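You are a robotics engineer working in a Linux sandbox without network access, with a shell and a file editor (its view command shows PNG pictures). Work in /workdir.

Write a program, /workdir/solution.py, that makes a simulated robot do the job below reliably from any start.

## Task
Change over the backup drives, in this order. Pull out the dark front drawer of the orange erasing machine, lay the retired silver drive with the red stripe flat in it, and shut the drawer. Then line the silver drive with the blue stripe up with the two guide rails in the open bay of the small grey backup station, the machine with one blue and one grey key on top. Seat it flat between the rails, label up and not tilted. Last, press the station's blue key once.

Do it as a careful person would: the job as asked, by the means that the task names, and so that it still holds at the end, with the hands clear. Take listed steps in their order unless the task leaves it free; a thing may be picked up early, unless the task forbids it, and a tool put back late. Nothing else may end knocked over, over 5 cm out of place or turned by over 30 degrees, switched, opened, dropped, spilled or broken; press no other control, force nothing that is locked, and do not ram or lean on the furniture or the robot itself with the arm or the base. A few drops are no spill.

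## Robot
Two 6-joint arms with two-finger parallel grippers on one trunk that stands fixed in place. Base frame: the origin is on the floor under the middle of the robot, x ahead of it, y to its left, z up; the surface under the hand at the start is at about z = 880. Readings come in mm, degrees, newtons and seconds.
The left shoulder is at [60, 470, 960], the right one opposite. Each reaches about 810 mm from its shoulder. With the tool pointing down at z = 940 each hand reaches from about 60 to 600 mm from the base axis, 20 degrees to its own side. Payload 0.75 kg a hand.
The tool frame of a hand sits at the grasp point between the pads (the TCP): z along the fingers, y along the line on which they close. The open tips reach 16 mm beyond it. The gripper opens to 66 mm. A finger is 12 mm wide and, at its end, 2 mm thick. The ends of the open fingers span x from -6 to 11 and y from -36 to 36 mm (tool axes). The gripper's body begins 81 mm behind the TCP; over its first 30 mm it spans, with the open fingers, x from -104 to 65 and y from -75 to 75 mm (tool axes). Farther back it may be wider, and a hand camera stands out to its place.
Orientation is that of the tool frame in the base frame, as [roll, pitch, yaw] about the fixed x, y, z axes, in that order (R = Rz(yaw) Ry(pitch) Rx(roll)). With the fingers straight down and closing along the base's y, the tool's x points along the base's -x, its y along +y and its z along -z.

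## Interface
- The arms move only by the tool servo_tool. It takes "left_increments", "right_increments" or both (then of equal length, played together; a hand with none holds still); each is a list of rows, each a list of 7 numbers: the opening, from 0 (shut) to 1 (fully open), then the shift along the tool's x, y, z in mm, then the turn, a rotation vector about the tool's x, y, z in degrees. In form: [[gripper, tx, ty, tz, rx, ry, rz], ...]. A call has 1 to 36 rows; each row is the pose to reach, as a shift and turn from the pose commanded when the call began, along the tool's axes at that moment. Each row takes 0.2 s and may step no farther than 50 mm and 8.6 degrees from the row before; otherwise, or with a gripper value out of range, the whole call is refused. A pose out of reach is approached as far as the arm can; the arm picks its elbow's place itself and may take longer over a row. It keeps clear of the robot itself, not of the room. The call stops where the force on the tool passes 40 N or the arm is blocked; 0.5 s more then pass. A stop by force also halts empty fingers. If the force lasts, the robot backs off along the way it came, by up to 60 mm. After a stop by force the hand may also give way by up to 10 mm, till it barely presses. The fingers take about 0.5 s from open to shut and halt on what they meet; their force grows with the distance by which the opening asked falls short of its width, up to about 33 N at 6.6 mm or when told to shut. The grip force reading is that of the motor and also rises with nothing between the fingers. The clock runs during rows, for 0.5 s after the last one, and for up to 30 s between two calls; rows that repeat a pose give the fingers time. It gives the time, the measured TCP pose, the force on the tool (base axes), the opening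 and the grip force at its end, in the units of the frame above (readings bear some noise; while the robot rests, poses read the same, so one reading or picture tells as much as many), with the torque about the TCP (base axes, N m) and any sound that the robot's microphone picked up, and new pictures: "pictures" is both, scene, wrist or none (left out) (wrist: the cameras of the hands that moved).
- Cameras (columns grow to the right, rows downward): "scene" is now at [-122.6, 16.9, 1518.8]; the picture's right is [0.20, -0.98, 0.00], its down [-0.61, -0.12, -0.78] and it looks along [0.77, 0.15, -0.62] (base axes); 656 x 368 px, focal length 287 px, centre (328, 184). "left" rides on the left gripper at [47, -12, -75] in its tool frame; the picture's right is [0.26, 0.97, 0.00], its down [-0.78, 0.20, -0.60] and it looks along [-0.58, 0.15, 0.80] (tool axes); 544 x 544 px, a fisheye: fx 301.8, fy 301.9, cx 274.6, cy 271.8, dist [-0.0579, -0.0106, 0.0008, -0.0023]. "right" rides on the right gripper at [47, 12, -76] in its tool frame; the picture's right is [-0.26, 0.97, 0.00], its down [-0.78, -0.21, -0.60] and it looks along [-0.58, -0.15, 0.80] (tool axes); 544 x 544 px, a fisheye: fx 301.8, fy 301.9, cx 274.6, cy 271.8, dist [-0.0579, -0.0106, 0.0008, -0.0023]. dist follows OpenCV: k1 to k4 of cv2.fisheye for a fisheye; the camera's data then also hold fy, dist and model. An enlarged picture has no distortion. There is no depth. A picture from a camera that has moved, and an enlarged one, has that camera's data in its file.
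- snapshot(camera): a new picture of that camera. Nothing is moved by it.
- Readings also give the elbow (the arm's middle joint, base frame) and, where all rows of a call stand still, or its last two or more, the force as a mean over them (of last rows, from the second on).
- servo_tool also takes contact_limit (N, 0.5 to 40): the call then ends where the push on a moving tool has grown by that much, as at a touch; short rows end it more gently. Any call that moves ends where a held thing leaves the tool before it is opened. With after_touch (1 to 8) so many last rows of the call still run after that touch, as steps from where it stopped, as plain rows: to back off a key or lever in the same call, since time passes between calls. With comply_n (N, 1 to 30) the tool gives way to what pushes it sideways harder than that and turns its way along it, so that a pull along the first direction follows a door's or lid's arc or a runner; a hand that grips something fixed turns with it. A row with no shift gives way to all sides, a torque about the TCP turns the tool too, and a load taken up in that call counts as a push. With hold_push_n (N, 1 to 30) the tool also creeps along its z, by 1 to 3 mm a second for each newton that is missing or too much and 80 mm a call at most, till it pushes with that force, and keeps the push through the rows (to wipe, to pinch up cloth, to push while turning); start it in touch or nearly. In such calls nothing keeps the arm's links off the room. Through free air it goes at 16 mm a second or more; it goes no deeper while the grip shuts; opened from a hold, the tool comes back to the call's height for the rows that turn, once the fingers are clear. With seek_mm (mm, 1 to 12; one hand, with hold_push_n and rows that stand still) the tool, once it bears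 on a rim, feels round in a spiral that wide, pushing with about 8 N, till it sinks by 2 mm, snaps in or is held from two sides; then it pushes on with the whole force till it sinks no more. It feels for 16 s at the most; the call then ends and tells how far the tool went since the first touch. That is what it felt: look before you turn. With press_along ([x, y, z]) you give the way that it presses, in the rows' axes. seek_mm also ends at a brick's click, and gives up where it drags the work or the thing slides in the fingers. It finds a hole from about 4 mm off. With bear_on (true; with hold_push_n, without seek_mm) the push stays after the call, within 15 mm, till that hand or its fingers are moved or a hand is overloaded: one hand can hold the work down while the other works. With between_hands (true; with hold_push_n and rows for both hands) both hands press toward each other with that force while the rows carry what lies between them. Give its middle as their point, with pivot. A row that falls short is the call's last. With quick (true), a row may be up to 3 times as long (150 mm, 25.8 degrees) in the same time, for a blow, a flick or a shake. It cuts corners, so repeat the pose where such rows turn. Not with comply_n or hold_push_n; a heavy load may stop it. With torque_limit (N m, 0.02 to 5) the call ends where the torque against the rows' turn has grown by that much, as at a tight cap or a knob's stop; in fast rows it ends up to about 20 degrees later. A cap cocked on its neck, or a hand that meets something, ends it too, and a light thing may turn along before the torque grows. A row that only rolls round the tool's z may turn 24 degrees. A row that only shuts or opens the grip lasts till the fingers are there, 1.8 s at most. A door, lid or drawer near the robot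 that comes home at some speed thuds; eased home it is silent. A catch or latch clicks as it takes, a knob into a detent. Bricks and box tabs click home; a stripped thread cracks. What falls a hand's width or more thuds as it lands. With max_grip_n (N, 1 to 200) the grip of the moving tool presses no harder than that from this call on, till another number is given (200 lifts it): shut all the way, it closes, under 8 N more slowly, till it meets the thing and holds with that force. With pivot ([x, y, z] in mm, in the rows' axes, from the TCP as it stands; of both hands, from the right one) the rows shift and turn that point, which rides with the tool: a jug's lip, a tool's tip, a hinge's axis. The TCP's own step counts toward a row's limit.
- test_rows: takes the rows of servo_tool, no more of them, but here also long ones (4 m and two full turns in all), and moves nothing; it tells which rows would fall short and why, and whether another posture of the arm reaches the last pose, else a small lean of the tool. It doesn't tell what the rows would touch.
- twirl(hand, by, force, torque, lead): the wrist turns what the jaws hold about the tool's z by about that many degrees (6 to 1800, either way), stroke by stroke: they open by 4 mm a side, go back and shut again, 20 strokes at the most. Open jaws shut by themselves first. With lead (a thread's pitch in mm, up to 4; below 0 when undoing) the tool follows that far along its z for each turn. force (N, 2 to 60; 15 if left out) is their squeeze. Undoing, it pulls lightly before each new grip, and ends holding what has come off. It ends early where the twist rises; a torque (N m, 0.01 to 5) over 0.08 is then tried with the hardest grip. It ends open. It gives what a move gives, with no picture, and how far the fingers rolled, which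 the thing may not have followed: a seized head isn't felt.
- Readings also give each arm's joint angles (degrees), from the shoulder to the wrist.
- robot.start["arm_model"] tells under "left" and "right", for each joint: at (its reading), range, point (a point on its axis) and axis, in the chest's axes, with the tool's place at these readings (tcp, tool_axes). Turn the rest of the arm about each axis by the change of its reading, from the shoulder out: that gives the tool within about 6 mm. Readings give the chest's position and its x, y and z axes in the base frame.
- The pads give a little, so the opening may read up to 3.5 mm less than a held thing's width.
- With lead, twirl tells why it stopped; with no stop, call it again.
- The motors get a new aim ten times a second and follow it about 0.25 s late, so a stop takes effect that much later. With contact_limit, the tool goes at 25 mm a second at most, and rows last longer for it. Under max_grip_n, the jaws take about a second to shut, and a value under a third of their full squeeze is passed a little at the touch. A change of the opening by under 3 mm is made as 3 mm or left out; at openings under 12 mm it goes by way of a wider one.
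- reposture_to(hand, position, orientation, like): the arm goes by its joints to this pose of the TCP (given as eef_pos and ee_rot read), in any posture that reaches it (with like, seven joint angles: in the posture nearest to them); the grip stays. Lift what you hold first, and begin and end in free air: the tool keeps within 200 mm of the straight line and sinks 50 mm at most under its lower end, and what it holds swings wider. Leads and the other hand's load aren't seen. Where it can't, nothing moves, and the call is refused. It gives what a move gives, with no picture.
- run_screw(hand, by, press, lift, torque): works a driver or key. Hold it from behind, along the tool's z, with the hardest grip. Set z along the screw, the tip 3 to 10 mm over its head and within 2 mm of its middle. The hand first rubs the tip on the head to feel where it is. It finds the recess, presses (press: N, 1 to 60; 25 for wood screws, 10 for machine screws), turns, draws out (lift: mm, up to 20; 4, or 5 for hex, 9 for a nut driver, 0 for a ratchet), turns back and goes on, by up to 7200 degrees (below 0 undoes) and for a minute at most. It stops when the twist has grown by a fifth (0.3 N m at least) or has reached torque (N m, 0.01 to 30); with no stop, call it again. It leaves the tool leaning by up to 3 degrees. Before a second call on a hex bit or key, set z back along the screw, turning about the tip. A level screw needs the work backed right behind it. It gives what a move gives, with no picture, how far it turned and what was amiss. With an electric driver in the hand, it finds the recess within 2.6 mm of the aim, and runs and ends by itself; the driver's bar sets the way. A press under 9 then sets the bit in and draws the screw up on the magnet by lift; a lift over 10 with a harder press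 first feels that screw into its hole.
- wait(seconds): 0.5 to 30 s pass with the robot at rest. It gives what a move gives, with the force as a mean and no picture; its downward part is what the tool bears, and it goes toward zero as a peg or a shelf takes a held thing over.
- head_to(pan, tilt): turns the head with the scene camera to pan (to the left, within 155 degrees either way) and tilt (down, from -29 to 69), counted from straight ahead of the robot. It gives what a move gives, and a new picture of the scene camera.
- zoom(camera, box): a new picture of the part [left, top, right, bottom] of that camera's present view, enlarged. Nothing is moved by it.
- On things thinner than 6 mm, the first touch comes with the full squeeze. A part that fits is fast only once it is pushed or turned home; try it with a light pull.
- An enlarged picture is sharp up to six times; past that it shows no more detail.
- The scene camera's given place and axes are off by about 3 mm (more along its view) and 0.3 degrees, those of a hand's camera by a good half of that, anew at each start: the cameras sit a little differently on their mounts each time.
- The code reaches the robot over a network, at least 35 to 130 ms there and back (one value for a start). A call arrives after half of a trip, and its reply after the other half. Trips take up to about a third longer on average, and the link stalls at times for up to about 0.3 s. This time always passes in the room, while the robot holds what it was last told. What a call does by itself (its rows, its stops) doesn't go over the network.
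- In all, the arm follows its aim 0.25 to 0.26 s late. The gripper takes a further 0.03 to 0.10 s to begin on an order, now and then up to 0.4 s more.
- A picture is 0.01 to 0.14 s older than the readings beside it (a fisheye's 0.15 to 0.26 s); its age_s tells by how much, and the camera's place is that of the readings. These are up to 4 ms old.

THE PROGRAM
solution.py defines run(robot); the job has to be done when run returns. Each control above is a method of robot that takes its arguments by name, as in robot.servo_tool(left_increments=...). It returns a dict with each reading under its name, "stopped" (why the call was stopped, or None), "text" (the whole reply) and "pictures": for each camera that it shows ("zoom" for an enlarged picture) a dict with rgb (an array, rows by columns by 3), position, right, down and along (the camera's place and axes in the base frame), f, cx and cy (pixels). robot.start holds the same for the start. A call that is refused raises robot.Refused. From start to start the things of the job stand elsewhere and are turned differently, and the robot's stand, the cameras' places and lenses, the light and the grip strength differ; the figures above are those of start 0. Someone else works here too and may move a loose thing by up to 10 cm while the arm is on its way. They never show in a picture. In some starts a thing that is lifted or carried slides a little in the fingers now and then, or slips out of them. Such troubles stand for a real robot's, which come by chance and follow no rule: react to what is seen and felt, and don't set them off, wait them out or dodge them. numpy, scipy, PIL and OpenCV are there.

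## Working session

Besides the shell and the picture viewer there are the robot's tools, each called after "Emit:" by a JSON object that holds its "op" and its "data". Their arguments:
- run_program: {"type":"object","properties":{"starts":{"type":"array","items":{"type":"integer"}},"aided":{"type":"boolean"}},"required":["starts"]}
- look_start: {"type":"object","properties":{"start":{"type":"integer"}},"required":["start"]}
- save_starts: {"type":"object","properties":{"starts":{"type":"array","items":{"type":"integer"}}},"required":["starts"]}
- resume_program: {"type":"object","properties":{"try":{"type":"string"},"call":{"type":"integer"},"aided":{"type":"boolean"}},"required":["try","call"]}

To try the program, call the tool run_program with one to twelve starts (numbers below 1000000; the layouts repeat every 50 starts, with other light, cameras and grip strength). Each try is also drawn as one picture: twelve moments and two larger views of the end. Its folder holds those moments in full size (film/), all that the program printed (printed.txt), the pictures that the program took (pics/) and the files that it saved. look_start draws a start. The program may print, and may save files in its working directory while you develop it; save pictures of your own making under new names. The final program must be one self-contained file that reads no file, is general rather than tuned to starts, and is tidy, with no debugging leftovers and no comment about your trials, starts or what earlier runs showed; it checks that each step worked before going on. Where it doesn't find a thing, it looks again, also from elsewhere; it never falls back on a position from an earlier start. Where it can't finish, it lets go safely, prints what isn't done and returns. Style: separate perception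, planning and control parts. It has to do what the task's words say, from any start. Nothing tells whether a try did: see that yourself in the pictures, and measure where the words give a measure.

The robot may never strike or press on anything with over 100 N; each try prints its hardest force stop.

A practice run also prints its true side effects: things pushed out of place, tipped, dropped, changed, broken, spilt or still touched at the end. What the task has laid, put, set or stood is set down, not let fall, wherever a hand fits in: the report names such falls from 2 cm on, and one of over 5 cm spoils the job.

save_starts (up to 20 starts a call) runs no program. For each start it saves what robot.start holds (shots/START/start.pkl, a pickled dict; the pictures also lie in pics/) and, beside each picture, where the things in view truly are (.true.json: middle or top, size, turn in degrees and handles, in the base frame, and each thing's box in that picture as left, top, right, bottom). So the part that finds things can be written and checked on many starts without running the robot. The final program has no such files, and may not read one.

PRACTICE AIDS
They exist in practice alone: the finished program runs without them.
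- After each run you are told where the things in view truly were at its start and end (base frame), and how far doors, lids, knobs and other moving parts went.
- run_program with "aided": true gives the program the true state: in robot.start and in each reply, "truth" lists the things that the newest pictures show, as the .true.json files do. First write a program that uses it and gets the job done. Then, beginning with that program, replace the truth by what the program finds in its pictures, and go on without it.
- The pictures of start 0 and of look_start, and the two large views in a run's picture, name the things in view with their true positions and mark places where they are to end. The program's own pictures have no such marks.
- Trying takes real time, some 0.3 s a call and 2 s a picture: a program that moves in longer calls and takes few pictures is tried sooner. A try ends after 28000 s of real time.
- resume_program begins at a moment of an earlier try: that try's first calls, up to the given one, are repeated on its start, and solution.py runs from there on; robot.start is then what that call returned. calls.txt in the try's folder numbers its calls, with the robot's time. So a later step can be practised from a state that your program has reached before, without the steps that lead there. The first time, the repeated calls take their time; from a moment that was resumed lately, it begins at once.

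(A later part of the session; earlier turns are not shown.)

View /workdir/tmp/a.png

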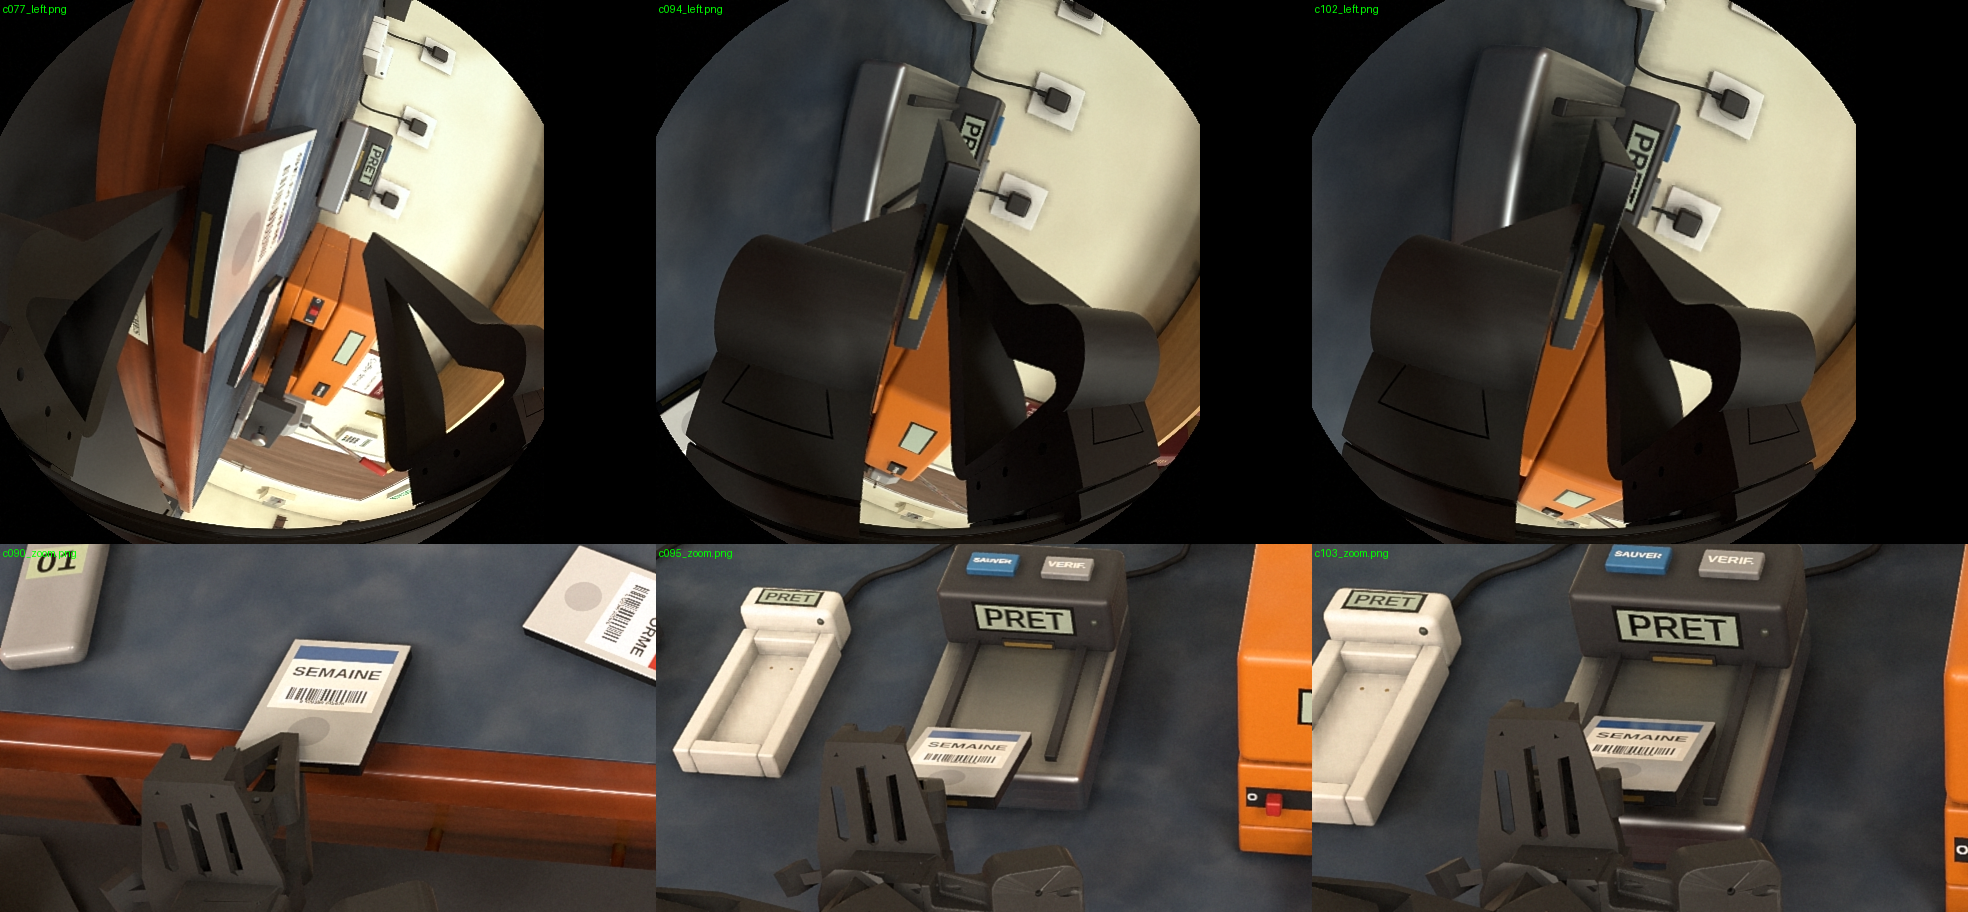

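```bash
cd /workdir; ls; ls runs; cat devlib.py; cat mk.py; cat util.py
```

```text
devlib.py
exp.py
joints.py
kin.py
mk.py
mont.py
pics
runs
shots
solution.py
start0
tab.py
tmp
util.py
vis0.py
002_start4
003_start0
004_start0
005_start0
006_start0
007_start0
008_start0
009_start0
010_start0
import numpy as np, pickle, cv2, json
from scipy.spatial.transform import Rotation as Rot
np.set_printoptions(precision=1,suppress=True,linewidth=160)
def T(p,R):
    M=np.eye(4); M[:3,:3]=R; M[:3,3]=p; return M
def inv(M):
    return T(-M[:3,:3].T@M[:3,3],M[:3,:3].T)
def rpy(a): return Rot.from_euler('xyz',a,degrees=True).as_matrix()
def rv(v): return Rot.from_rotvec(v,degrees=True).as_matrix()
def torv(R): return Rot.from_matrix(R).as_rotvec(degrees=True)
def aim(yaw,dip,roll=0):
    """tool z at heading yaw, dip below horizontal; roll 0: camera side (tool +x) below/behind"""
    return rv([0,0,yaw])@rv([0,-(90-dip),0])@np.diag([-1.,1,-1])@rv([0,0,roll])
def project(p,X):
    d=np.atleast_2d(np.array(X,float))-p['position']
    x,y,z=d@p['right'],d@p['down'],d@p['along']
    if p.get('model')=='fisheye':
        r=np.hypot(x,y)+1e-9; t=np.arctan2(r,z); k=p['dist']
        s=t*(1+k[0]*t**2+k[1]*t**4+k[2]*t**6+k[3]*t**8)/r
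        return np.stack([p['cx']+p['f']*x*s,p['cy']+p['fy']*y*s],1)
    return np.stack([p['cx']+p['f']*x/z,p['cy']+p['f']*y/z],1)
from scipy.optimize import least_squares
from scipy.ndimage import map_coordinates, gaussian_filter
def seg(a,b,n): 
    t=(np.arange(n)+.5)/n; a=np.array(a,float); b=np.array(b,float)
    return a+t[:,None]*(b-a), np.tile((b-a)/np.linalg.norm(b-a),(n,1))
def rect(x0,x1,y0,y1,z,step=4):
    c=[(x0,y0,z),(x1,y0,z),(x1,y1,z),(x0,y1,z)]
    o=[seg(c[i],c[(i+1)%4],max(2,int(np.linalg.norm(np.subtract(c[i],c[(i+1)%4]))/step))) for i in range(4)]
    return np.vstack([a for a,b in o]),np.vstack([b for a,b in o])
def app(M,P): return P@M[:3,:3].T+M[:3,3]
def fit(p,M,P,D,dof=6,ranges=(40,20,8,4,3)):
    g=gaussian_filter(p['rgb'].astype(float).mean(2),0.8)
    for rg in ranges:
        u=project(p,app(M,P)); t=project(p,app(M,P+D*.5))-u; t/=np.linalg.norm(t,axis=1)[:,None]
        n=np.stack([t[:,1],-t[:,0]],1)
        s=np.arange(-rg,rg+.01,.5)
        q=u[:,None]+s[None,:,None]*n[:,None]
        v=map_coordinates(g,[q[...,1]-.5,q[...,0]-.5],order=1,mode='nearest')
        gr=np.gradient(v,axis=1)
        # outermost strong rising edge
        k=gr.argmax(1); k=np.clip(k,1,len(s)-2); i=np.arange(len(k))
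        a,b,c=gr[i,k-1],gr[i,k],gr[i,k+1]
        off=s[k]+.5*np.clip(.5*(a-c)/np.minimum(a-2*b+c,-1e-6),-1,1)
        ok=b>4
        tgt=u+off[:,None]*n
        def mk(x):
            if dof==6: return M@T(x[:3],rv(x[3:]))
            return M@T([x[0],x[1],0],rv([0,0,x[2]]))
        f=lambda x:((project(p,app(mk(x),P))-tgt)*n).sum(1)[ok]
        r=least_squares(f,np.zeros(dof),loss='cauchy',f_scale=max(.4,rg/10))
        M=mk(r.x)
    return M,np.median(abs(r.fun)),(abs(r.fun)<1).sum()/len(P)
RESUME=None
class Dev:
    def __init__(s,robot):
        s.robot=robot; s.last=robot.start; s.log=[]; s.n=0
        s.cmd={h:s.pose(h) for h in ['left','right']}
        s.open={h:s.last[h+'_finger_gap']/66 for h in ['left','right']}
        s.pics=dict(robot.start['pictures']); s.truth={}
        s.note(robot.start)
        if RESUME:
            s.n=RESUME['n']; s.cmd={h:np.array(m) for h,m in RESUME['cmd'].items()}
    def note(s,r):
        for t in r.get('truth',[]): s.truth[t['name']]=t
    def pose(s,h): return T(s.last[h+'_eef_pos'],rpy(s.last[h+'_ee_rot']))
    def call(s,name,**k):
        r=getattr(s.robot,name)(**k); s.n+=1
        if 'left_eef_pos' in r: s.last=r
        s.pics.update({a:b for a,b in r['pictures'].items()}); s.note(r)
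        for c,p in r['pictures'].items():
            cv2.imwrite(f'c{s.n:03d}_{c}.png',p['rgb'][...,::-1]); json.dump({a:(b.tolist() if hasattr(b,'tolist') else b) for a,b in p.items() if a!='rgb'},open(f'c{s.n:03d}_{c}.json','w'))
        s.log.append((s.n,name,k,{a:b for a,b in r.items() if a!='pictures'},{h:s.cmd[h].copy() for h in s.cmd}))
        return r
    def save(s): pickle.dump(s.log,open('log.pkl','wb'))
    def move(s,h,M,op=None,step=30,astep=6,hold=0,tag='',quiet=False,**k):
        A=s.cmd[h]; D=inv(A)@M; w=torv(D[:3,:3]); op0=s.open[h]; op=op0 if op is None else op
        n=int(max(1,np.ceil(np.linalg.norm(D[:3,3])/step),np.ceil(np.linalg.norm(w)/astep)))
        n=min(n,36-hold)
        rows=[[float(op)]+list(map(float,D[:3,3]*i/n))+list(map(float,w*i/n)) for i in range(1,n+1)]
        rows+=[rows[-1]]*hold
        s.cmd[h]=M.copy(); s.open[h]=op
        r=s.call('servo_tool',**{h+'_increments':rows},**k)
        P=s.pose(h)
        if not quiet or r['stopped']: print(s.n,tag,h,'cmd',M[:3,3],'err',P[:3,3]-M[:3,3],'rot',torv(P[:3,:3]@M[:3,:3].T),'F',r[h+'_wrist_force'],'gap',r[h+'_finger_gap'],r[h+'_grip_force'],'q',r[h+'_joint angles'],'stop',r['stopped'])
        known=('clock','left_','right_','chest','head','left joints','right joints','stops so far','stopped in')
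        for l in r['text'].split('\n'):
            if not l.startswith(known): print('     |',l)
        if r['stopped']: s.cmd[h]=P; s.log[-1][4][h]=P
        return r
    def goto(s,h,M,tol=1.2,atol=.6,tries=5,**k):
        s.move(h,M,quiet=True,**k)
        for i in range(tries):
            P=s.pose(h); e=M[:3,3]-P[:3,3]; w=torv(M[:3,:3]@P[:3,:3].T)
            if np.linalg.norm(e)<tol and np.linalg.norm(w)<atol: break
            if s.last['stopped'] or 'out of reach' in s.last['text']: s.save(); raise SystemError('blocked')
            C=s.cmd[h]; s.move(h,T(C[:3,3]+e,rv(w)@C[:3,:3]),quiet=True)
        P=s.pose(h); print(s.n,'goto',M[:3,3],'iters',i,'err',P[:3,3]-M[:3,3],torv(P[:3,:3]@M[:3,:3].T),'q',s.last[h+'_joint angles'])
    def zoom(s,cam,X,w):
        p=s.pics[cam]; u,v=project(p,X)[0]; H,W=p['rgb'].shape[:2]; h=w*H/W
        u=np.clip(u,w/2,W-w/2); v=np.clip(v,h/2,H-h/2)
        return s.call('zoom',camera=cam,box=[float(x) for x in (u-w/2,v-h/2,u+w/2,v+h/2)])['pictures']['zoom']
    def tr(s,n): 
        t=s.truth[n]; return np.array(t.get('centre',t.get('top')),float),t.get('yaw'),t.get('tilt')
import sys,pickle
src=open('devlib.py').read()
if len(sys.argv)>1:
    log=pickle.load(open(f'runs/{sys.argv[1]}/log.pkl','rb')); n=int(sys.argv[2])
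    e=[l for l in log if l[0]==n][0]
    src+=f"\nRESUME=dict(n={n},cmd={ {h:m.tolist() for h,m in e[4].items()} })\n"
else: src+="\nRESUME=None\n"
open('solution.py','w').write(src+open('exp.py').read())
import json, numpy as np, cv2
from PIL import Image
def load(path):
    p=json.load(open(path.replace('.png','.json')))
    for k in ['position','right','down','along']: p[k]=np.array(p[k],float)
    p['rgb']=np.array(Image.open(path).convert('RGB'))
    return p
def ray(p,u,v):
    if p.get('model')=='fisheye':
        x=(u-p['cx'])/p['f']; y=(v-p['cy'])/p['fy']; td=np.hypot(x,y); t=td
        k=p['dist']
        for _ in range(20): t=td/(1+k[0]*t**2+k[1]*t**4+k[2]*t**6+k[3]*t**8)
        d=np.array([np.sin(t)*x/td,np.sin(t)*y/td,np.cos(t)])
    else: d=np.array([(u-p['cx'])/p['f'],(v-p['cy'])/p['f'],1])
    d=d[0]*p['right']+d[1]*p['down']+d[2]*p['along']
    return d/np.linalg.norm(d)
def hit(p,u,v,val,ax=2):
    d=ray(p,u,v); return p['position']+d*(val-p['position'][ax])/d[ax]
def crop(path,box,k,out):
    im=Image.open(path).crop(box); im=im.resize((im.width*k,im.height*k),Image.BICUBIC); im.save(out)
```

```bash
cd /workdir; cat exp.py; cat kin.py; cat mont.py; cat tab.py; cat vis0.py; ls shots/0 shots/0/*
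```

```text
def run(robot):
    d=Dev(robot)
    d.call('snapshot',camera='scene')
    def st(): print('     drive',d.tr('weekly backup drive'),'hand',d.pose('left')[:3,3],d.last['left_ee_rot'])
    up=lambda M,z:T(M[:3,3]+[0,0,z],M[:3,:3])
    b,yb,_=d.tr('weekly backup drive')
    D=T([b[0],b[1],889.5],rv([0,0,yb]))
    P,Dd=rect(-35,35,-50,50,0)
    R=aim(yb+90,18,90)
    E=rv([0,0,3.1]); C=np.eye(4)
    def W(M): return C@T(M[:3,3],M[:3,:3]@E)
    def look():
        nonlocal C
        p=d.call('snapshot',camera='left')['pictures']['left']
        H=d.pose('left'); Hc=T(H[:3,3],H[:3,:3]@E.T)
        M,e,k=fit(p,H@inv(Hc)@C@D,P,Dd,6,(20,14,8,4,3))
        Ht=D@inv(M)@H
        print('   look: true',Ht[:3,3],'read',H[:3,3],'rot',torv(Ht[:3,:3]@Hc[:3,:3].T),round(e,2),k)
    d.move('left',W(T([200,b[1],1010],aim(0,50,90))),op=1)
    d.move('left',W(T([150,b[1]-25,980],R)),op=1); look()
    d.goto('left',W(T([140,b[1]-20,950],R))); look()
    d.goto('left',W(T([140,b[1],905],R))); d.call('snapshot',camera='left')
    d.goto('left',W(T([186,b[1],903],R))); d.call('snapshot',camera='left'); st()
    d.goto('left',W(T([186,b[1],913],R))); d.call('snapshot',camera='left'); st()
    for op in [.8,.6,.4,.25]:
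        d.move('left',d.cmd['left'],op=op,pictures='wrist',quiet=True); st()
    d.move('left',d.cmd['left'],op=0,pictures='both'); st()
    d.zoom('scene',b,150)
    d.move('left',up(d.cmd['left'],25),pictures='wrist'); st()
    d.goto('left',W(T([400,250,985],R)))
    d.call('snapshot',camera='left'); d.zoom('scene',[500,250,950],150); st()
    d.goto('left',W(T([465,250,970],R)))
    d.call('snapshot',camera='left'); d.zoom('scene',[530,250,950],150); st()
    d.goto('left',W(T([470,250,960],R)))
    d.call('snapshot',camera='left'); d.zoom('scene',[530,250,950],120); st()
    d.save()
from devlib import *
from scipy.optimize import least_squares
S=pickle.load(open('shots/0/start.pkl','rb'))
def fk(h,q):
    m=S['arm_model'][h]; M=np.eye(4)
    for a,p,w,v in zip(m['at'],m['point'],m['axis'],q):
        R=rv(np.array(w)*(v-a)); M=M@T(np.array(p)-R@p,R)
    return T([0,0,960],np.eye(3))@M@T(m['tcp'],Rot.from_matrix(np.array(m['tool_axes']).T).as_matrix())
def ik(h,M,q0):
    idx=[0,1,3,4,5,6]
    def f(x):
        q=np.zeros(7); q[idx]=x; A=fk(h,q)
        return np.r_[A[:3,3]-M[:3,3],3*torv(A[:3,:3]@M[:3,:3].T),1e-3*(x-np.array(q0)[idx])]
    r=least_squares(f,np.array(q0)[idx]); q=np.zeros(7); q[idx]=r.x
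    return q,np.linalg.norm(r.fun[:6])
def path(h,poses,q,n=10,verbose=False):
    A=fk(h,q)
    for name,B in poses:
        D=inv(A)@B; w=torv(D[:3,:3]); qs=[]; em=0
        for i in range(1,n+1):
            q,e=ik(h,A@T(D[:3,3]*i/n,rv(w*i/n)),q); qs.append(q); em=max(em,e)
        qs=np.array(qs); print(f'{name:10s}',q,'min|j6|',abs(qs[:,5]).min().round(),'j5',qs[:,4].min().round(),qs[:,4].max().round(),'j7',qs[:,6].min().round(),qs[:,6].max().round(),'err',round(em,1)); A=B
    return q
if __name__=='__main__':
    q0=S['left_joint angles']
    print(aim(0,20,90),aim(0,20,-90))
    for roll in [90,-90]:
      for ex,dy in [(200,-50),(200,-150),(250,-150)]:
        print('roll',roll,ex,dy)
        path('left',[('down',T([ex+50,dy+160,960],aim(0,90,roll))),('grasp',T([ex-20,dy+160,905],aim(0,18,roll))),('mid',T([ex+120,dy+160,960],aim(-45,30,roll))),('tray',T([ex+185,dy+10,955],aim(-90,30,roll))),('rel',T([ex+185,dy+10,945],aim(-90,60,roll)))],q0)
        path('left',[('down',T([ex+50,dy+300,960],aim(0,90,roll))),('grasp',T([ex-20,dy+300,905],aim(0,18,roll))),('bay',T([ex+275,dy+300,950],aim(0,18,roll))),('push',T([ex+315,dy+300,935],aim(0,45,roll))),('key',T([ex+460,dy+328,985],aim(-25,55,roll)))],q0)
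import sys
from PIL import Image, ImageDraw
out=sys.argv[1]; cols=int(sys.argv[2]); fs=sys.argv[3:]
ims=[Image.open(f).convert('RGB') for f in fs]
w=max(i.width for i in ims); h=max(i.height for i in ims)
rows=(len(ims)+cols-1)//cols
W=Image.new('RGB',(w*cols,h*rows))
for k,i in enumerate(ims):
    W.paste(i,(w*(k%cols),h*(k//cols))); ImageDraw.Draw(W).text((w*(k%cols)+3,h*(k//cols)+3),'/'.join(fs[k].split('/')[-1:]),fill=(0,255,0))
W.save(out)
import json,pickle,sys,os
for s in sorted(int(x) for x in os.listdir('shots')):
    T={}
    for c in ['scene','left','right']:
        for t in json.load(open(f'shots/{s}/pics/000_{c}.true.json'))['things']: T[t['name']]=t
    d=pickle.load(open(f'shots/{s}/start.pkl','rb'))
    def f(n):
        t=T.get(n)
        if not t: return 'none'
        return f"{[int(v) for v in t.get('centre',t.get('top'))]} {t.get('yaw','')}"
    print(s,'R',f('retired drive'),'B',f('weekly backup drive'),'bay',f('backup station bay'),'deg',f('degausser'),'h',T['degausser tray']['handles'], T['retired drive']['size'], 'mf',T.get('microfiche drawer',{}).get('handles'))
    print('     L',d['left_eef_pos'],'R',d['right_eef_pos'],'chest',d['chest position'],d['head pan, tilt'],d['pictures']['scene']['position'],d['pictures']['scene']['f'])
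from devlib import *
from util import load, ray, hit
from scipy.optimize import least_squares
from scipy.ndimage import map_coordinates, gaussian_filter
def seg(a,b,n): 
    t=(np.arange(n)+.5)/n; a=np.array(a,float); b=np.array(b,float)
    return a+t[:,None]*(b-a), np.tile((b-a)/np.linalg.norm(b-a),(n,1))
def rect(x0,x1,y0,y1,z,step=4):
    c=[(x0,y0,z),(x1,y0,z),(x1,y1,z),(x0,y1,z)]
    o=[seg(c[i],c[(i+1)%4],max(2,int(np.linalg.norm(np.subtract(c[i],c[(i+1)%4]))/step))) for i in range(4)]
    return np.vstack([a for a,b in o]),np.vstack([b for a,b in o])
def app(M,P): return P@M[:3,:3].T+M[:3,3]
def fit(p,M,P,D,dof=6,ranges=(40,20,8,4,3)):
    g=gaussian_filter(p['rgb'].astype(float).mean(2),0.8)
    for rg in ranges:
        u=project(p,app(M,P)); t=project(p,app(M,P+D*.5))-u; t/=np.linalg.norm(t,axis=1)[:,None]
        n=np.stack([t[:,1],-t[:,0]],1)
        s=np.arange(-rg,rg+.01,.5)
        q=u[:,None]+s[None,:,None]*n[:,None]
        v=map_coordinates(g,[q[...,1]-.5,q[...,0]-.5],order=1,mode='nearest')
        gr=np.gradient(v,axis=1)
        # outermost strong rising edge
        k=gr.argmax(1); k=np.clip(k,1,len(s)-2); i=np.arange(len(k))
        a,b,c=gr[i,k-1],gr[i,k],gr[i,k+1]
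        off=s[k]+.5*np.clip(.5*(a-c)/np.minimum(a-2*b+c,-1e-6),-1,1)
        ok=b>4
        tgt=u+off[:,None]*n
        def mk(x):
            if dof==6: return M@T(x[:3],rv(x[3:]))
            return M@T([x[0],x[1],0],rv([0,0,x[2]]))
        f=lambda x:((project(p,app(mk(x),P))-tgt)*n).sum(1)[ok]
        r=least_squares(f,np.zeros(dof),loss='cauchy',f_scale=max(.4,rg/10))
        M=mk(r.x)
    return M,np.median(abs(r.fun)),(abs(r.fun)<1).sum()/len(P)
def corners(p,guess):
    g=p['rgb'].min(2); g2=p['rgb'].max(2)
    m=((g2>150)).astype('uint8'); m=cv2.morphologyEx(m,cv2.MORPH_CLOSE,np.ones((3,3)))
    cs,_=cv2.findContours(m,cv2.RETR_EXTERNAL,cv2.CHAIN_APPROX_NONE)
    c=min([c for c in cs if cv2.contourArea(c)>1500],key=lambda c:np.linalg.norm(c[:,0].mean(0)-guess))
    return c[:,0].mean(0)
if __name__=='__main__':
    P,D=rect(-35,35,-50,50,0)
    p=load('runs/003_start0/pics/003_zoom.png')
    for c,y in [([291,269,889.5],-131),([316,112,889.5],160)]:
        M,e,k=fit(p,T(c,rv([0,0,y])),P,D,6,(15,8,4,3)); print(M[:3,3],Rot.from_matrix(M[:3,:3]).as_euler('xyz',True),e,k)
        M,e,k=fit(p,T(c,rv([0,0,y])),P,D,3,(15,8,4,3)); print(M[:3,3],Rot.from_matrix(M[:3,:3]).as_euler('xyz',True),e,k)
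    log=pickle.load(open('runs/004_start0/log.pkl','rb'))
    for i,(f,fz) in enumerate(zip([2,4,6,9,11,14,17,19,22],[3,5,7,10,13,16,18,21,23])):
        c,y=([291,269,889.5],-131) if i<6 else ([316,112,889.5],160)
        M0=T(c,rv([0,0,y]))
        r=log[1+2*i][3]; H=T(r['left_eef_pos'],rpy(r['left_ee_rot']))
        for name in [f'{f:03d}_left',f'{fz:03d}_zoom']:
            p=load(f'runs/004_start0/pics/{name}.png')
            if 'left' in name:
                cc=corners(p,project(p,c)[0]); M=T(hit(p,*cc,889.5),M0[:3,:3])
            M,e,k=fit(p,M,P,D,6,(14,10,8,4,3) if 'left' in name else (6,4,3))
            Ht=M0@inv(M)@H
            print(name,'read',H[:3,3],'true-read',Ht[:3,3]-H[:3,3],torv(Ht[:3,:3]@H[:3,:3].T),round(e,2),round(k,2))
        if i==1:
            gx,gy=np.meshgrid(np.arange(-40,40,.125)+.0625,np.arange(55,-55,-.125)-.0625)
            u=project(p,app(M,np.stack([gx.ravel(),gy.ravel(),0*gx.ravel()],1))).reshape(*gx.shape,2).astype('float32')-.5
            im=cv2.remap(p['rgb'],u[...,0],u[...,1],cv2.INTER_LINEAR); cv2.imwrite('tmp/a.png',im[...,::-1])
shots/0/start.pkl

shots/0:
pics
start.pkl

shots/0/pics:
000_left.json
000_left.png
000_left.true.json
000_right.json
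000_right.png
000_right.true.json
000_scene.json
000_scene.png
000_scene.true.json
```

```bash
cd /workdir; python tab.py; cat shots/0/pics/000_scene.true.json | head -c 3000; python mont.py tmp/m.png 2 shots/0/pics/000_scene.png shots/1/pics/000_scene.png shots/2/pics/000_scene.png shots/3/pics/000_scene.png shots/4/pics/000_scene.png shots/5/pics/000_scene.png
```

```text
0 R [316, 112, 885] 160.0 B [291, 269, 885] -131.0 bay [577, 250, 920] -90.0 deg [595, -50, 965] -90.0 h [[429.0, -50.0, 936.0]] [70.0, 100.0, 10.0] mf [[198.0, 171.0, 752.0]]
     L [324.5, 263.7, 1125.9] R [380.2, -645.1, 1118.7] chest [-0.1, -0.1, 959.9] [11.4, 38.4] [-122.6   16.9 1518.8] 287.4
1 R [281, 69, 885] 154.0 B [328, 194, 885] 102.0 bay [577, 200, 920] -90.0 deg [595, -100, 965] -90.0 h [[429.0, -100.0, 936.0]] [70.0, 100.0, 10.0] mf [[198.0, 120.0, 752.0]]
     L [259.0, 131.0, 1124.4] R [279.6, -625.5, 1116.1] chest [-0.1, -0.1, 959.9] [13.3, 44.9] [-127.8   18.7 1509.1] 283.3
2 R [377, 14, 885] -76.0 B [343, 132, 885] 124.0 bay [627, 150, 920] -90.0 deg none h [[479.0, -150.0, 936.0]] [70.0, 100.0, 10.0] mf [[248.0, 70.0, 752.0]]
     L [312.5, 168.1, 1125.1] R [258.4, -651.4, 1117.0] chest [0.0, 0.1, 960.0] [-1.4, 48.6] [-128.7   -1.9 1504.1] 224.5
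3 R [313, 0, 885] 69.0 B [321, 147, 885] 3.0 bay [577, 150, 920] -90.0 deg [595, -150, 965] -90.0 h [[429.0, -150.0, 936.0]] [70.0, 100.0, 10.0] mf [[198.0, 70.0, 752.0]]
     L [273.0, 97.1, 1124.7] R [258.0, -651.5, 1114.4] chest [-0.1, -0.1, 960.0] [7.3, 47.8] [-128.6   10.  1505.1] 220.1
4 R [283, 19, 885] 101.0 B [330, 130, 885] -68.0 bay [577, 150, 920] -90.0 deg [595, -150, 965] -90.0 h [[429.0, -150.0, 936.0]] [70.0, 100.0, 10.0] mf [[198.0, 70.0, 752.0]]
     L [309.6, 173.0, 1124.5] R [272.8, -99.1, 1123.9] chest [0.0, -0.2, 960.0] [-6.5, 46.4] [-127.4   -9.1 1507. ] 239.3
5 R [284, 6, 885] -48.0 B [323, 162, 885] -48.0 bay [577, 150, 920] -90.0 deg none h [[429.0, -150.0, 936.0]] [70.0, 100.0, 10.0] mf [[198.0, 71.0, 752.0]]
     L [261.9, 125.7, 1125.3] R [260.0, -649.2, 1120.7] chest [0.0, -0.1, 959.9] [-14.5, 42.3] [-126.3  -20.9 1512.8] 268.5
6 R [320, 4, 885] -11.0 B [278, 154, 885] 36.0 bay [577, 150, 920] -90.0 deg none h [[429.0, -150.0, 936.0]] [70.0, 100.0, 10.0] mf [[198.0, 71.0, 752.0]]
     L [269.9, 106.2, 1124.1] R [259.4, -650.8, 1123.7] chest [-0.3, 0.0, 960.0] [-3.5, 53.2] [-133.2   -4.6 1497.9] 268.2
7 R [287, 52, 885] -18.0 B [288, 217, 885] 177.0 bay [577, 200, 920] -90.0 deg [595, -100, 965] -90.0 h [[429.0, -100.0, 936.0]] [70.0, 100.0, 10.0] mf [[198.0, 120.0, 752.0]]
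     L [308.7, 174.9, 1124.9] R [279.3, -625.1, 1115.4] chest [-0.0, 0.2, 959.8] [18.2, 54.1] [-137.6   22.8 1496.8] 225.8
8 R [349, 8, 885] -168.0 B [357, 146, 885] 9.0 bay [627, 150, 920] -90.0 deg none h [[479.0, -150.0, 936.0]] [70.0, 100.0, 10.0] mf [[248.0, 71.0, 752.0]]
     L [273.7, 96.0, 1125.3] R [259.5, -650.6, 1117.9] chest [-0.0, 0.1, 960.1] [11.8, 44.0] [-126.6   16.7 1510.5] 234.8
9 R [309, 24, 885] 179.0 B [321, 144, 885] -115.0 bay [577, 150, 920] -90.0 deg none h [[429.0, -150.0, 936.0]] [70.0, 100.0, 10.0] mf [[198.0, 70.0, 752.0]]
     L [260.8, 128.0, 1152.1] R [259.6, -649.7, 1117.9] chest [0.0, -0.2, 959.9] [-13.5, 52.8] [-134.7  -17.4 1498.4] 253.1
10 R [305, 12, 885] -33.0 B [319, 162, 885] 90.0 bay [577, 150, 920] -90.0 deg [595, -150, 965] -90.0 h [[429.0, -150.0, 936.0]] [70.0, 100.0, 10.0] mf [[198.0, 70.0, 752.0]]
     L [270.2, 106.5, 1123.8] R [260.6, -649.0, 1117.3] chest [0.2, 0.1, 960.1] [-12.2, 50.9] [-132.6  -16.2 1500.9] 275.5
11 R [291, 86, 885] -98.0 B [301, 212, 885] 114.0 bay [577, 200, 920] -90.0 deg [595, -100, 965] -90.0 h [[429.0, -100.0, 936.0]] [70.0, 100.0, 10.0] mf [[198.0, 120.0, 752.0]]
     L [260.3, 128.6, 1124.5] R [281.3, -622.6, 1118.6] chest [0.0, -0.0, 960.0] [14.6, 41.0] [-125.4   21.3 1514.9] 283.9
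12 R [334, 83, 885] -32.0 B [305, 216, 885] 132.0 bay [577, 200, 920] -90.0 deg none h [[429.0, -100.0, 936.0]] [70.0, 100.0, 10.0] mf [[198.0, 120.0, 752.0]]
     L [298.2, 191.6, 1162.2] R [281.5, -623.1, 1116.4] chest [0.1, -0.0, 960.1] [1.4, 49.7] [-129.8    1.9 1502.5] 271.3
13 R [304, 116, 885] -67.0 B [317, 241, 885] 136.0 bay [577, 250, 920] -90.0 deg [595, -50, 965] -90.0 h [[429.0, -50.0, 936.0]] [70.0, 100.0, 10.0] mf [[198.0, 170.0, 752.0]]
     L [296.1, 195.7, 1125.0] R [299.9, -470.4, 1157.3] chest [-0.0, -0.1, 959.9] [-4.8, 49.6] [-129.8   -6.5 1502.4] 264.5
14 R [333, 50, 885] -158.0 B [286, 219, 885] 23.0 bay [577, 200, 920] -90.0 deg [595, -100, 965] -90.0 h [[429.0, -100.0, 936.0]] [70.0, 100.0, 10.0] mf [[198.0, 120.0, 752.0]]
     L [286.2, 210.2, 1126.2] R [279.0, -81.9, 1124.4] chest [0.1, 0.1, 960.1] [-11.8, 49.9] [-131.6  -15.7 1502.3] 240.9
15 R [323, 74, 885] -49.0 B [328, 205, 885] 128.0 bay [577, 200, 920] -90.0 deg none h [[429.0, -100.0, 936.0]] [70.0, 100.0, 10.0] mf [[198.0, 120.0, 752.0]]
     L [289.1, 205.5, 1125.9] R [280.5, -625.8, 1116.8] chest [0.1, -0.0, 959.9] [11.9, 52.5] [-134.    15.3 1498.7] 235.5
16 R [312, 24, 885] -124.0 B [309, 164, 885] 178.0 bay [577, 150, 920] -90.0 deg [595, -150, 965] -90.0 h [[429.0, -150.0, 936.0]] [70.0, 100.0, 10.0] mf [[198.0, 70.0, 752.0]]
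     L [271.0, 102.9, 1124.2] R [262.3, -649.4, 1117.2] chest [-0.1, -0.1, 960.0] [11.4, 47.8] [-129.5   15.6 1505.2] 233.0
17 R [294, 135, 885] -119.0 B [333, 265, 885] -38.0 bay [577, 250, 920] -90.0 deg [595, -50, 965] -90.0 h [[429.0, -50.0, 936.0]] [70.0, 100.0, 10.0] mf [[198.0, 170.0, 752.0]]
     L [323.0, 266.5, 1126.1] R [300.2, -469.6, 1157.6] chest [-0.0, -0.3, 960.0] [23.8, 40.5] [-129.5   34.1 1515.7] 273.3
18 R [373, 104, 885] 99.0 B [355, 263, 885] -114.0 bay [627, 250, 920] -90.0 deg none h [[479.0, -50.0, 936.0]] [70.0, 100.0, 10.0] mf [[248.0, 170.0, 752.0]]
     L [282.1, 214.8, 1125.6] R [377.8, -655.9, 1114.1] chest [-0.0, -0.0, 960.1] [1.2, 38.4] [-121.     1.9 1518.7] 243.4
19 R [326, 31, 885] -65.0 B [306, 159, 885] -33.0 bay [577, 150, 920] -90.0 deg none h [[429.0, -150.0, 936.0]] [70.0, 100.0, 10.0] mf [[198.0, 70.0, 752.0]]
     L [259.0, 130.1, 1123.6] R [258.5, -644.8, 1124.3] chest [-0.2, 0.1, 959.9] [-5.0, 45.5] [-126.4   -7.  1508.3] 296.9
{"time_s": 0.0, "things": [{"name": "degausser tray", "centre": [506.0, -50.0, 928.0], "handles": [[429.0, -50.0, 936.0]], "moves": "slides", "axis": [-1.0, 0.0, 0.0], "now": 0.0, "shut_open": [0.0, 145.0], "box": [369, 212, 417, 237]}, {"name": "retired drive", "centre": [316.0, 112.0, 885.0], "size": [70.0, 100.0, 10.0], "yaw": 160.0, "tilt": 0, "foot_top_z": [880.0, 889.0], "box": [301, 251, 348, 289]}, {"name": "weekly backup drive", "centre": [291.0, 269.0, 885.0], "size": [70.0, 100.0, 10.0], "yaw": -131.0, "tilt": 0, "foot_top_z": [880.0, 889.0], "box": [240, 248, 287, 288]}, {"name": "backup station bay", "top": [577.0, 250.0, 920.0], "size": [74.0, 102.0], "yaw": -90.0}, {"name": "backup station backup key", "centre": [665.0, 278.0, 968.0], "handles": [[665.0, 278.0, 970.0]], "moves": "slides",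 "axis": [0.0, 0.0, -1.0], "now": -0.0, "shut_open": [0.0, 2.0], "box": [293, 159, 304, 165]}, {"name": "drive crusher lever", "centre": [506.0, -420.0, 1241.0], "handles": [[483.0, -420.0, 1305.0]], "moves": "turns", "axis": [0.0, -1.0, 0.0], "pivot": [570.0, -420.0, 1066.0], "now": -0.0, "shut_open": [0.0, 52.0], "box": [542, 84, 652, 186]}, {"name": "voice recorder", "centre": [305.0, 460.0, 889.0], "size": [46.0, 115.0, 18.0], "yaw": -76.0, "tilt": 0, "foot_top_z": [880.0, 898.0], "box": [184, 232, 213, 269]}, {"name": "drive crusher ram", "centre": [540.0, -420.0, 972.0], "moves": "slides", "axis": [0.0, 0.0, -1.0], "now": 0.0, "shut_open": [0.0, 30.0], "box": [516, 210, 546, 225]}, {"name": "backup station", "centre": [595.0, 250.0, 922.0], "size": [130.0, 210.0, 85.0], "yaw": -90.0, "tilt": 0, "foot_top_z": [880.0, 965.0], "box": [273, 157, 327, 217]}, {"name": "backup station verify key", "centre": [665.0, 222.0, 968.0], "handles": [[665.0, 222.0, 970.0]], "moves": "slides", "axis": [0.0, 0.0, -1.0], "now": -0.0, "shut_open": [0.0, 2.0], "box": [308, 161, 320, 167]}, {"name": "microfiche drawer", "centre": [392.0, 171.0, 740.0], "handles": [[198.0, 171.0, 752.0]], "moves": "slides", "axis": [-1.0, 0.0, 0.0], "now": 0.0, "shut_open": [0.0, 343.0], "box": [204, 297, 398, 349]}, {"name": "recorder charger", "centre": [601.0, 450.0, 900.0], "size": [74.0, 178.0, 40.0], "yaw": -90.0, "tilt": 0, "foot_top_z": [880.0, 920.0], "box": [226, 164, 266, 204]}, {"name": "degausser erase key", "centre": [462.0, -120.0, 1015.0], "handles": [[460.0, -120.0, 1015.0]], "moves": "slides", "axis": [1.0, 0.0, 0.0], "now": -0.0, "shut_open": [0.0, 2.0], "box": [415, 202, 433, 212]}, {"name": "dictation deck erase key", "centre": [490.0, 595.0, 928.0], "handles": [[490.0, 595.0, 930.0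]], "moves": "slides", "axis": [0.0, 0.0, -1.0], "now": -0.0, "shut_open": [0.0, 2.0], "box": [183, 187, 196, 194]}, {"name": "degausser", "centre": [595.0, -50.0, 965.0], "size": [250.0, 260.0, 170.0], "yaw": -90.0, "tilt": 0, "foot_top_z": [880.0, 1050.0], "box": [347, 139, 449, 242]}]}
```

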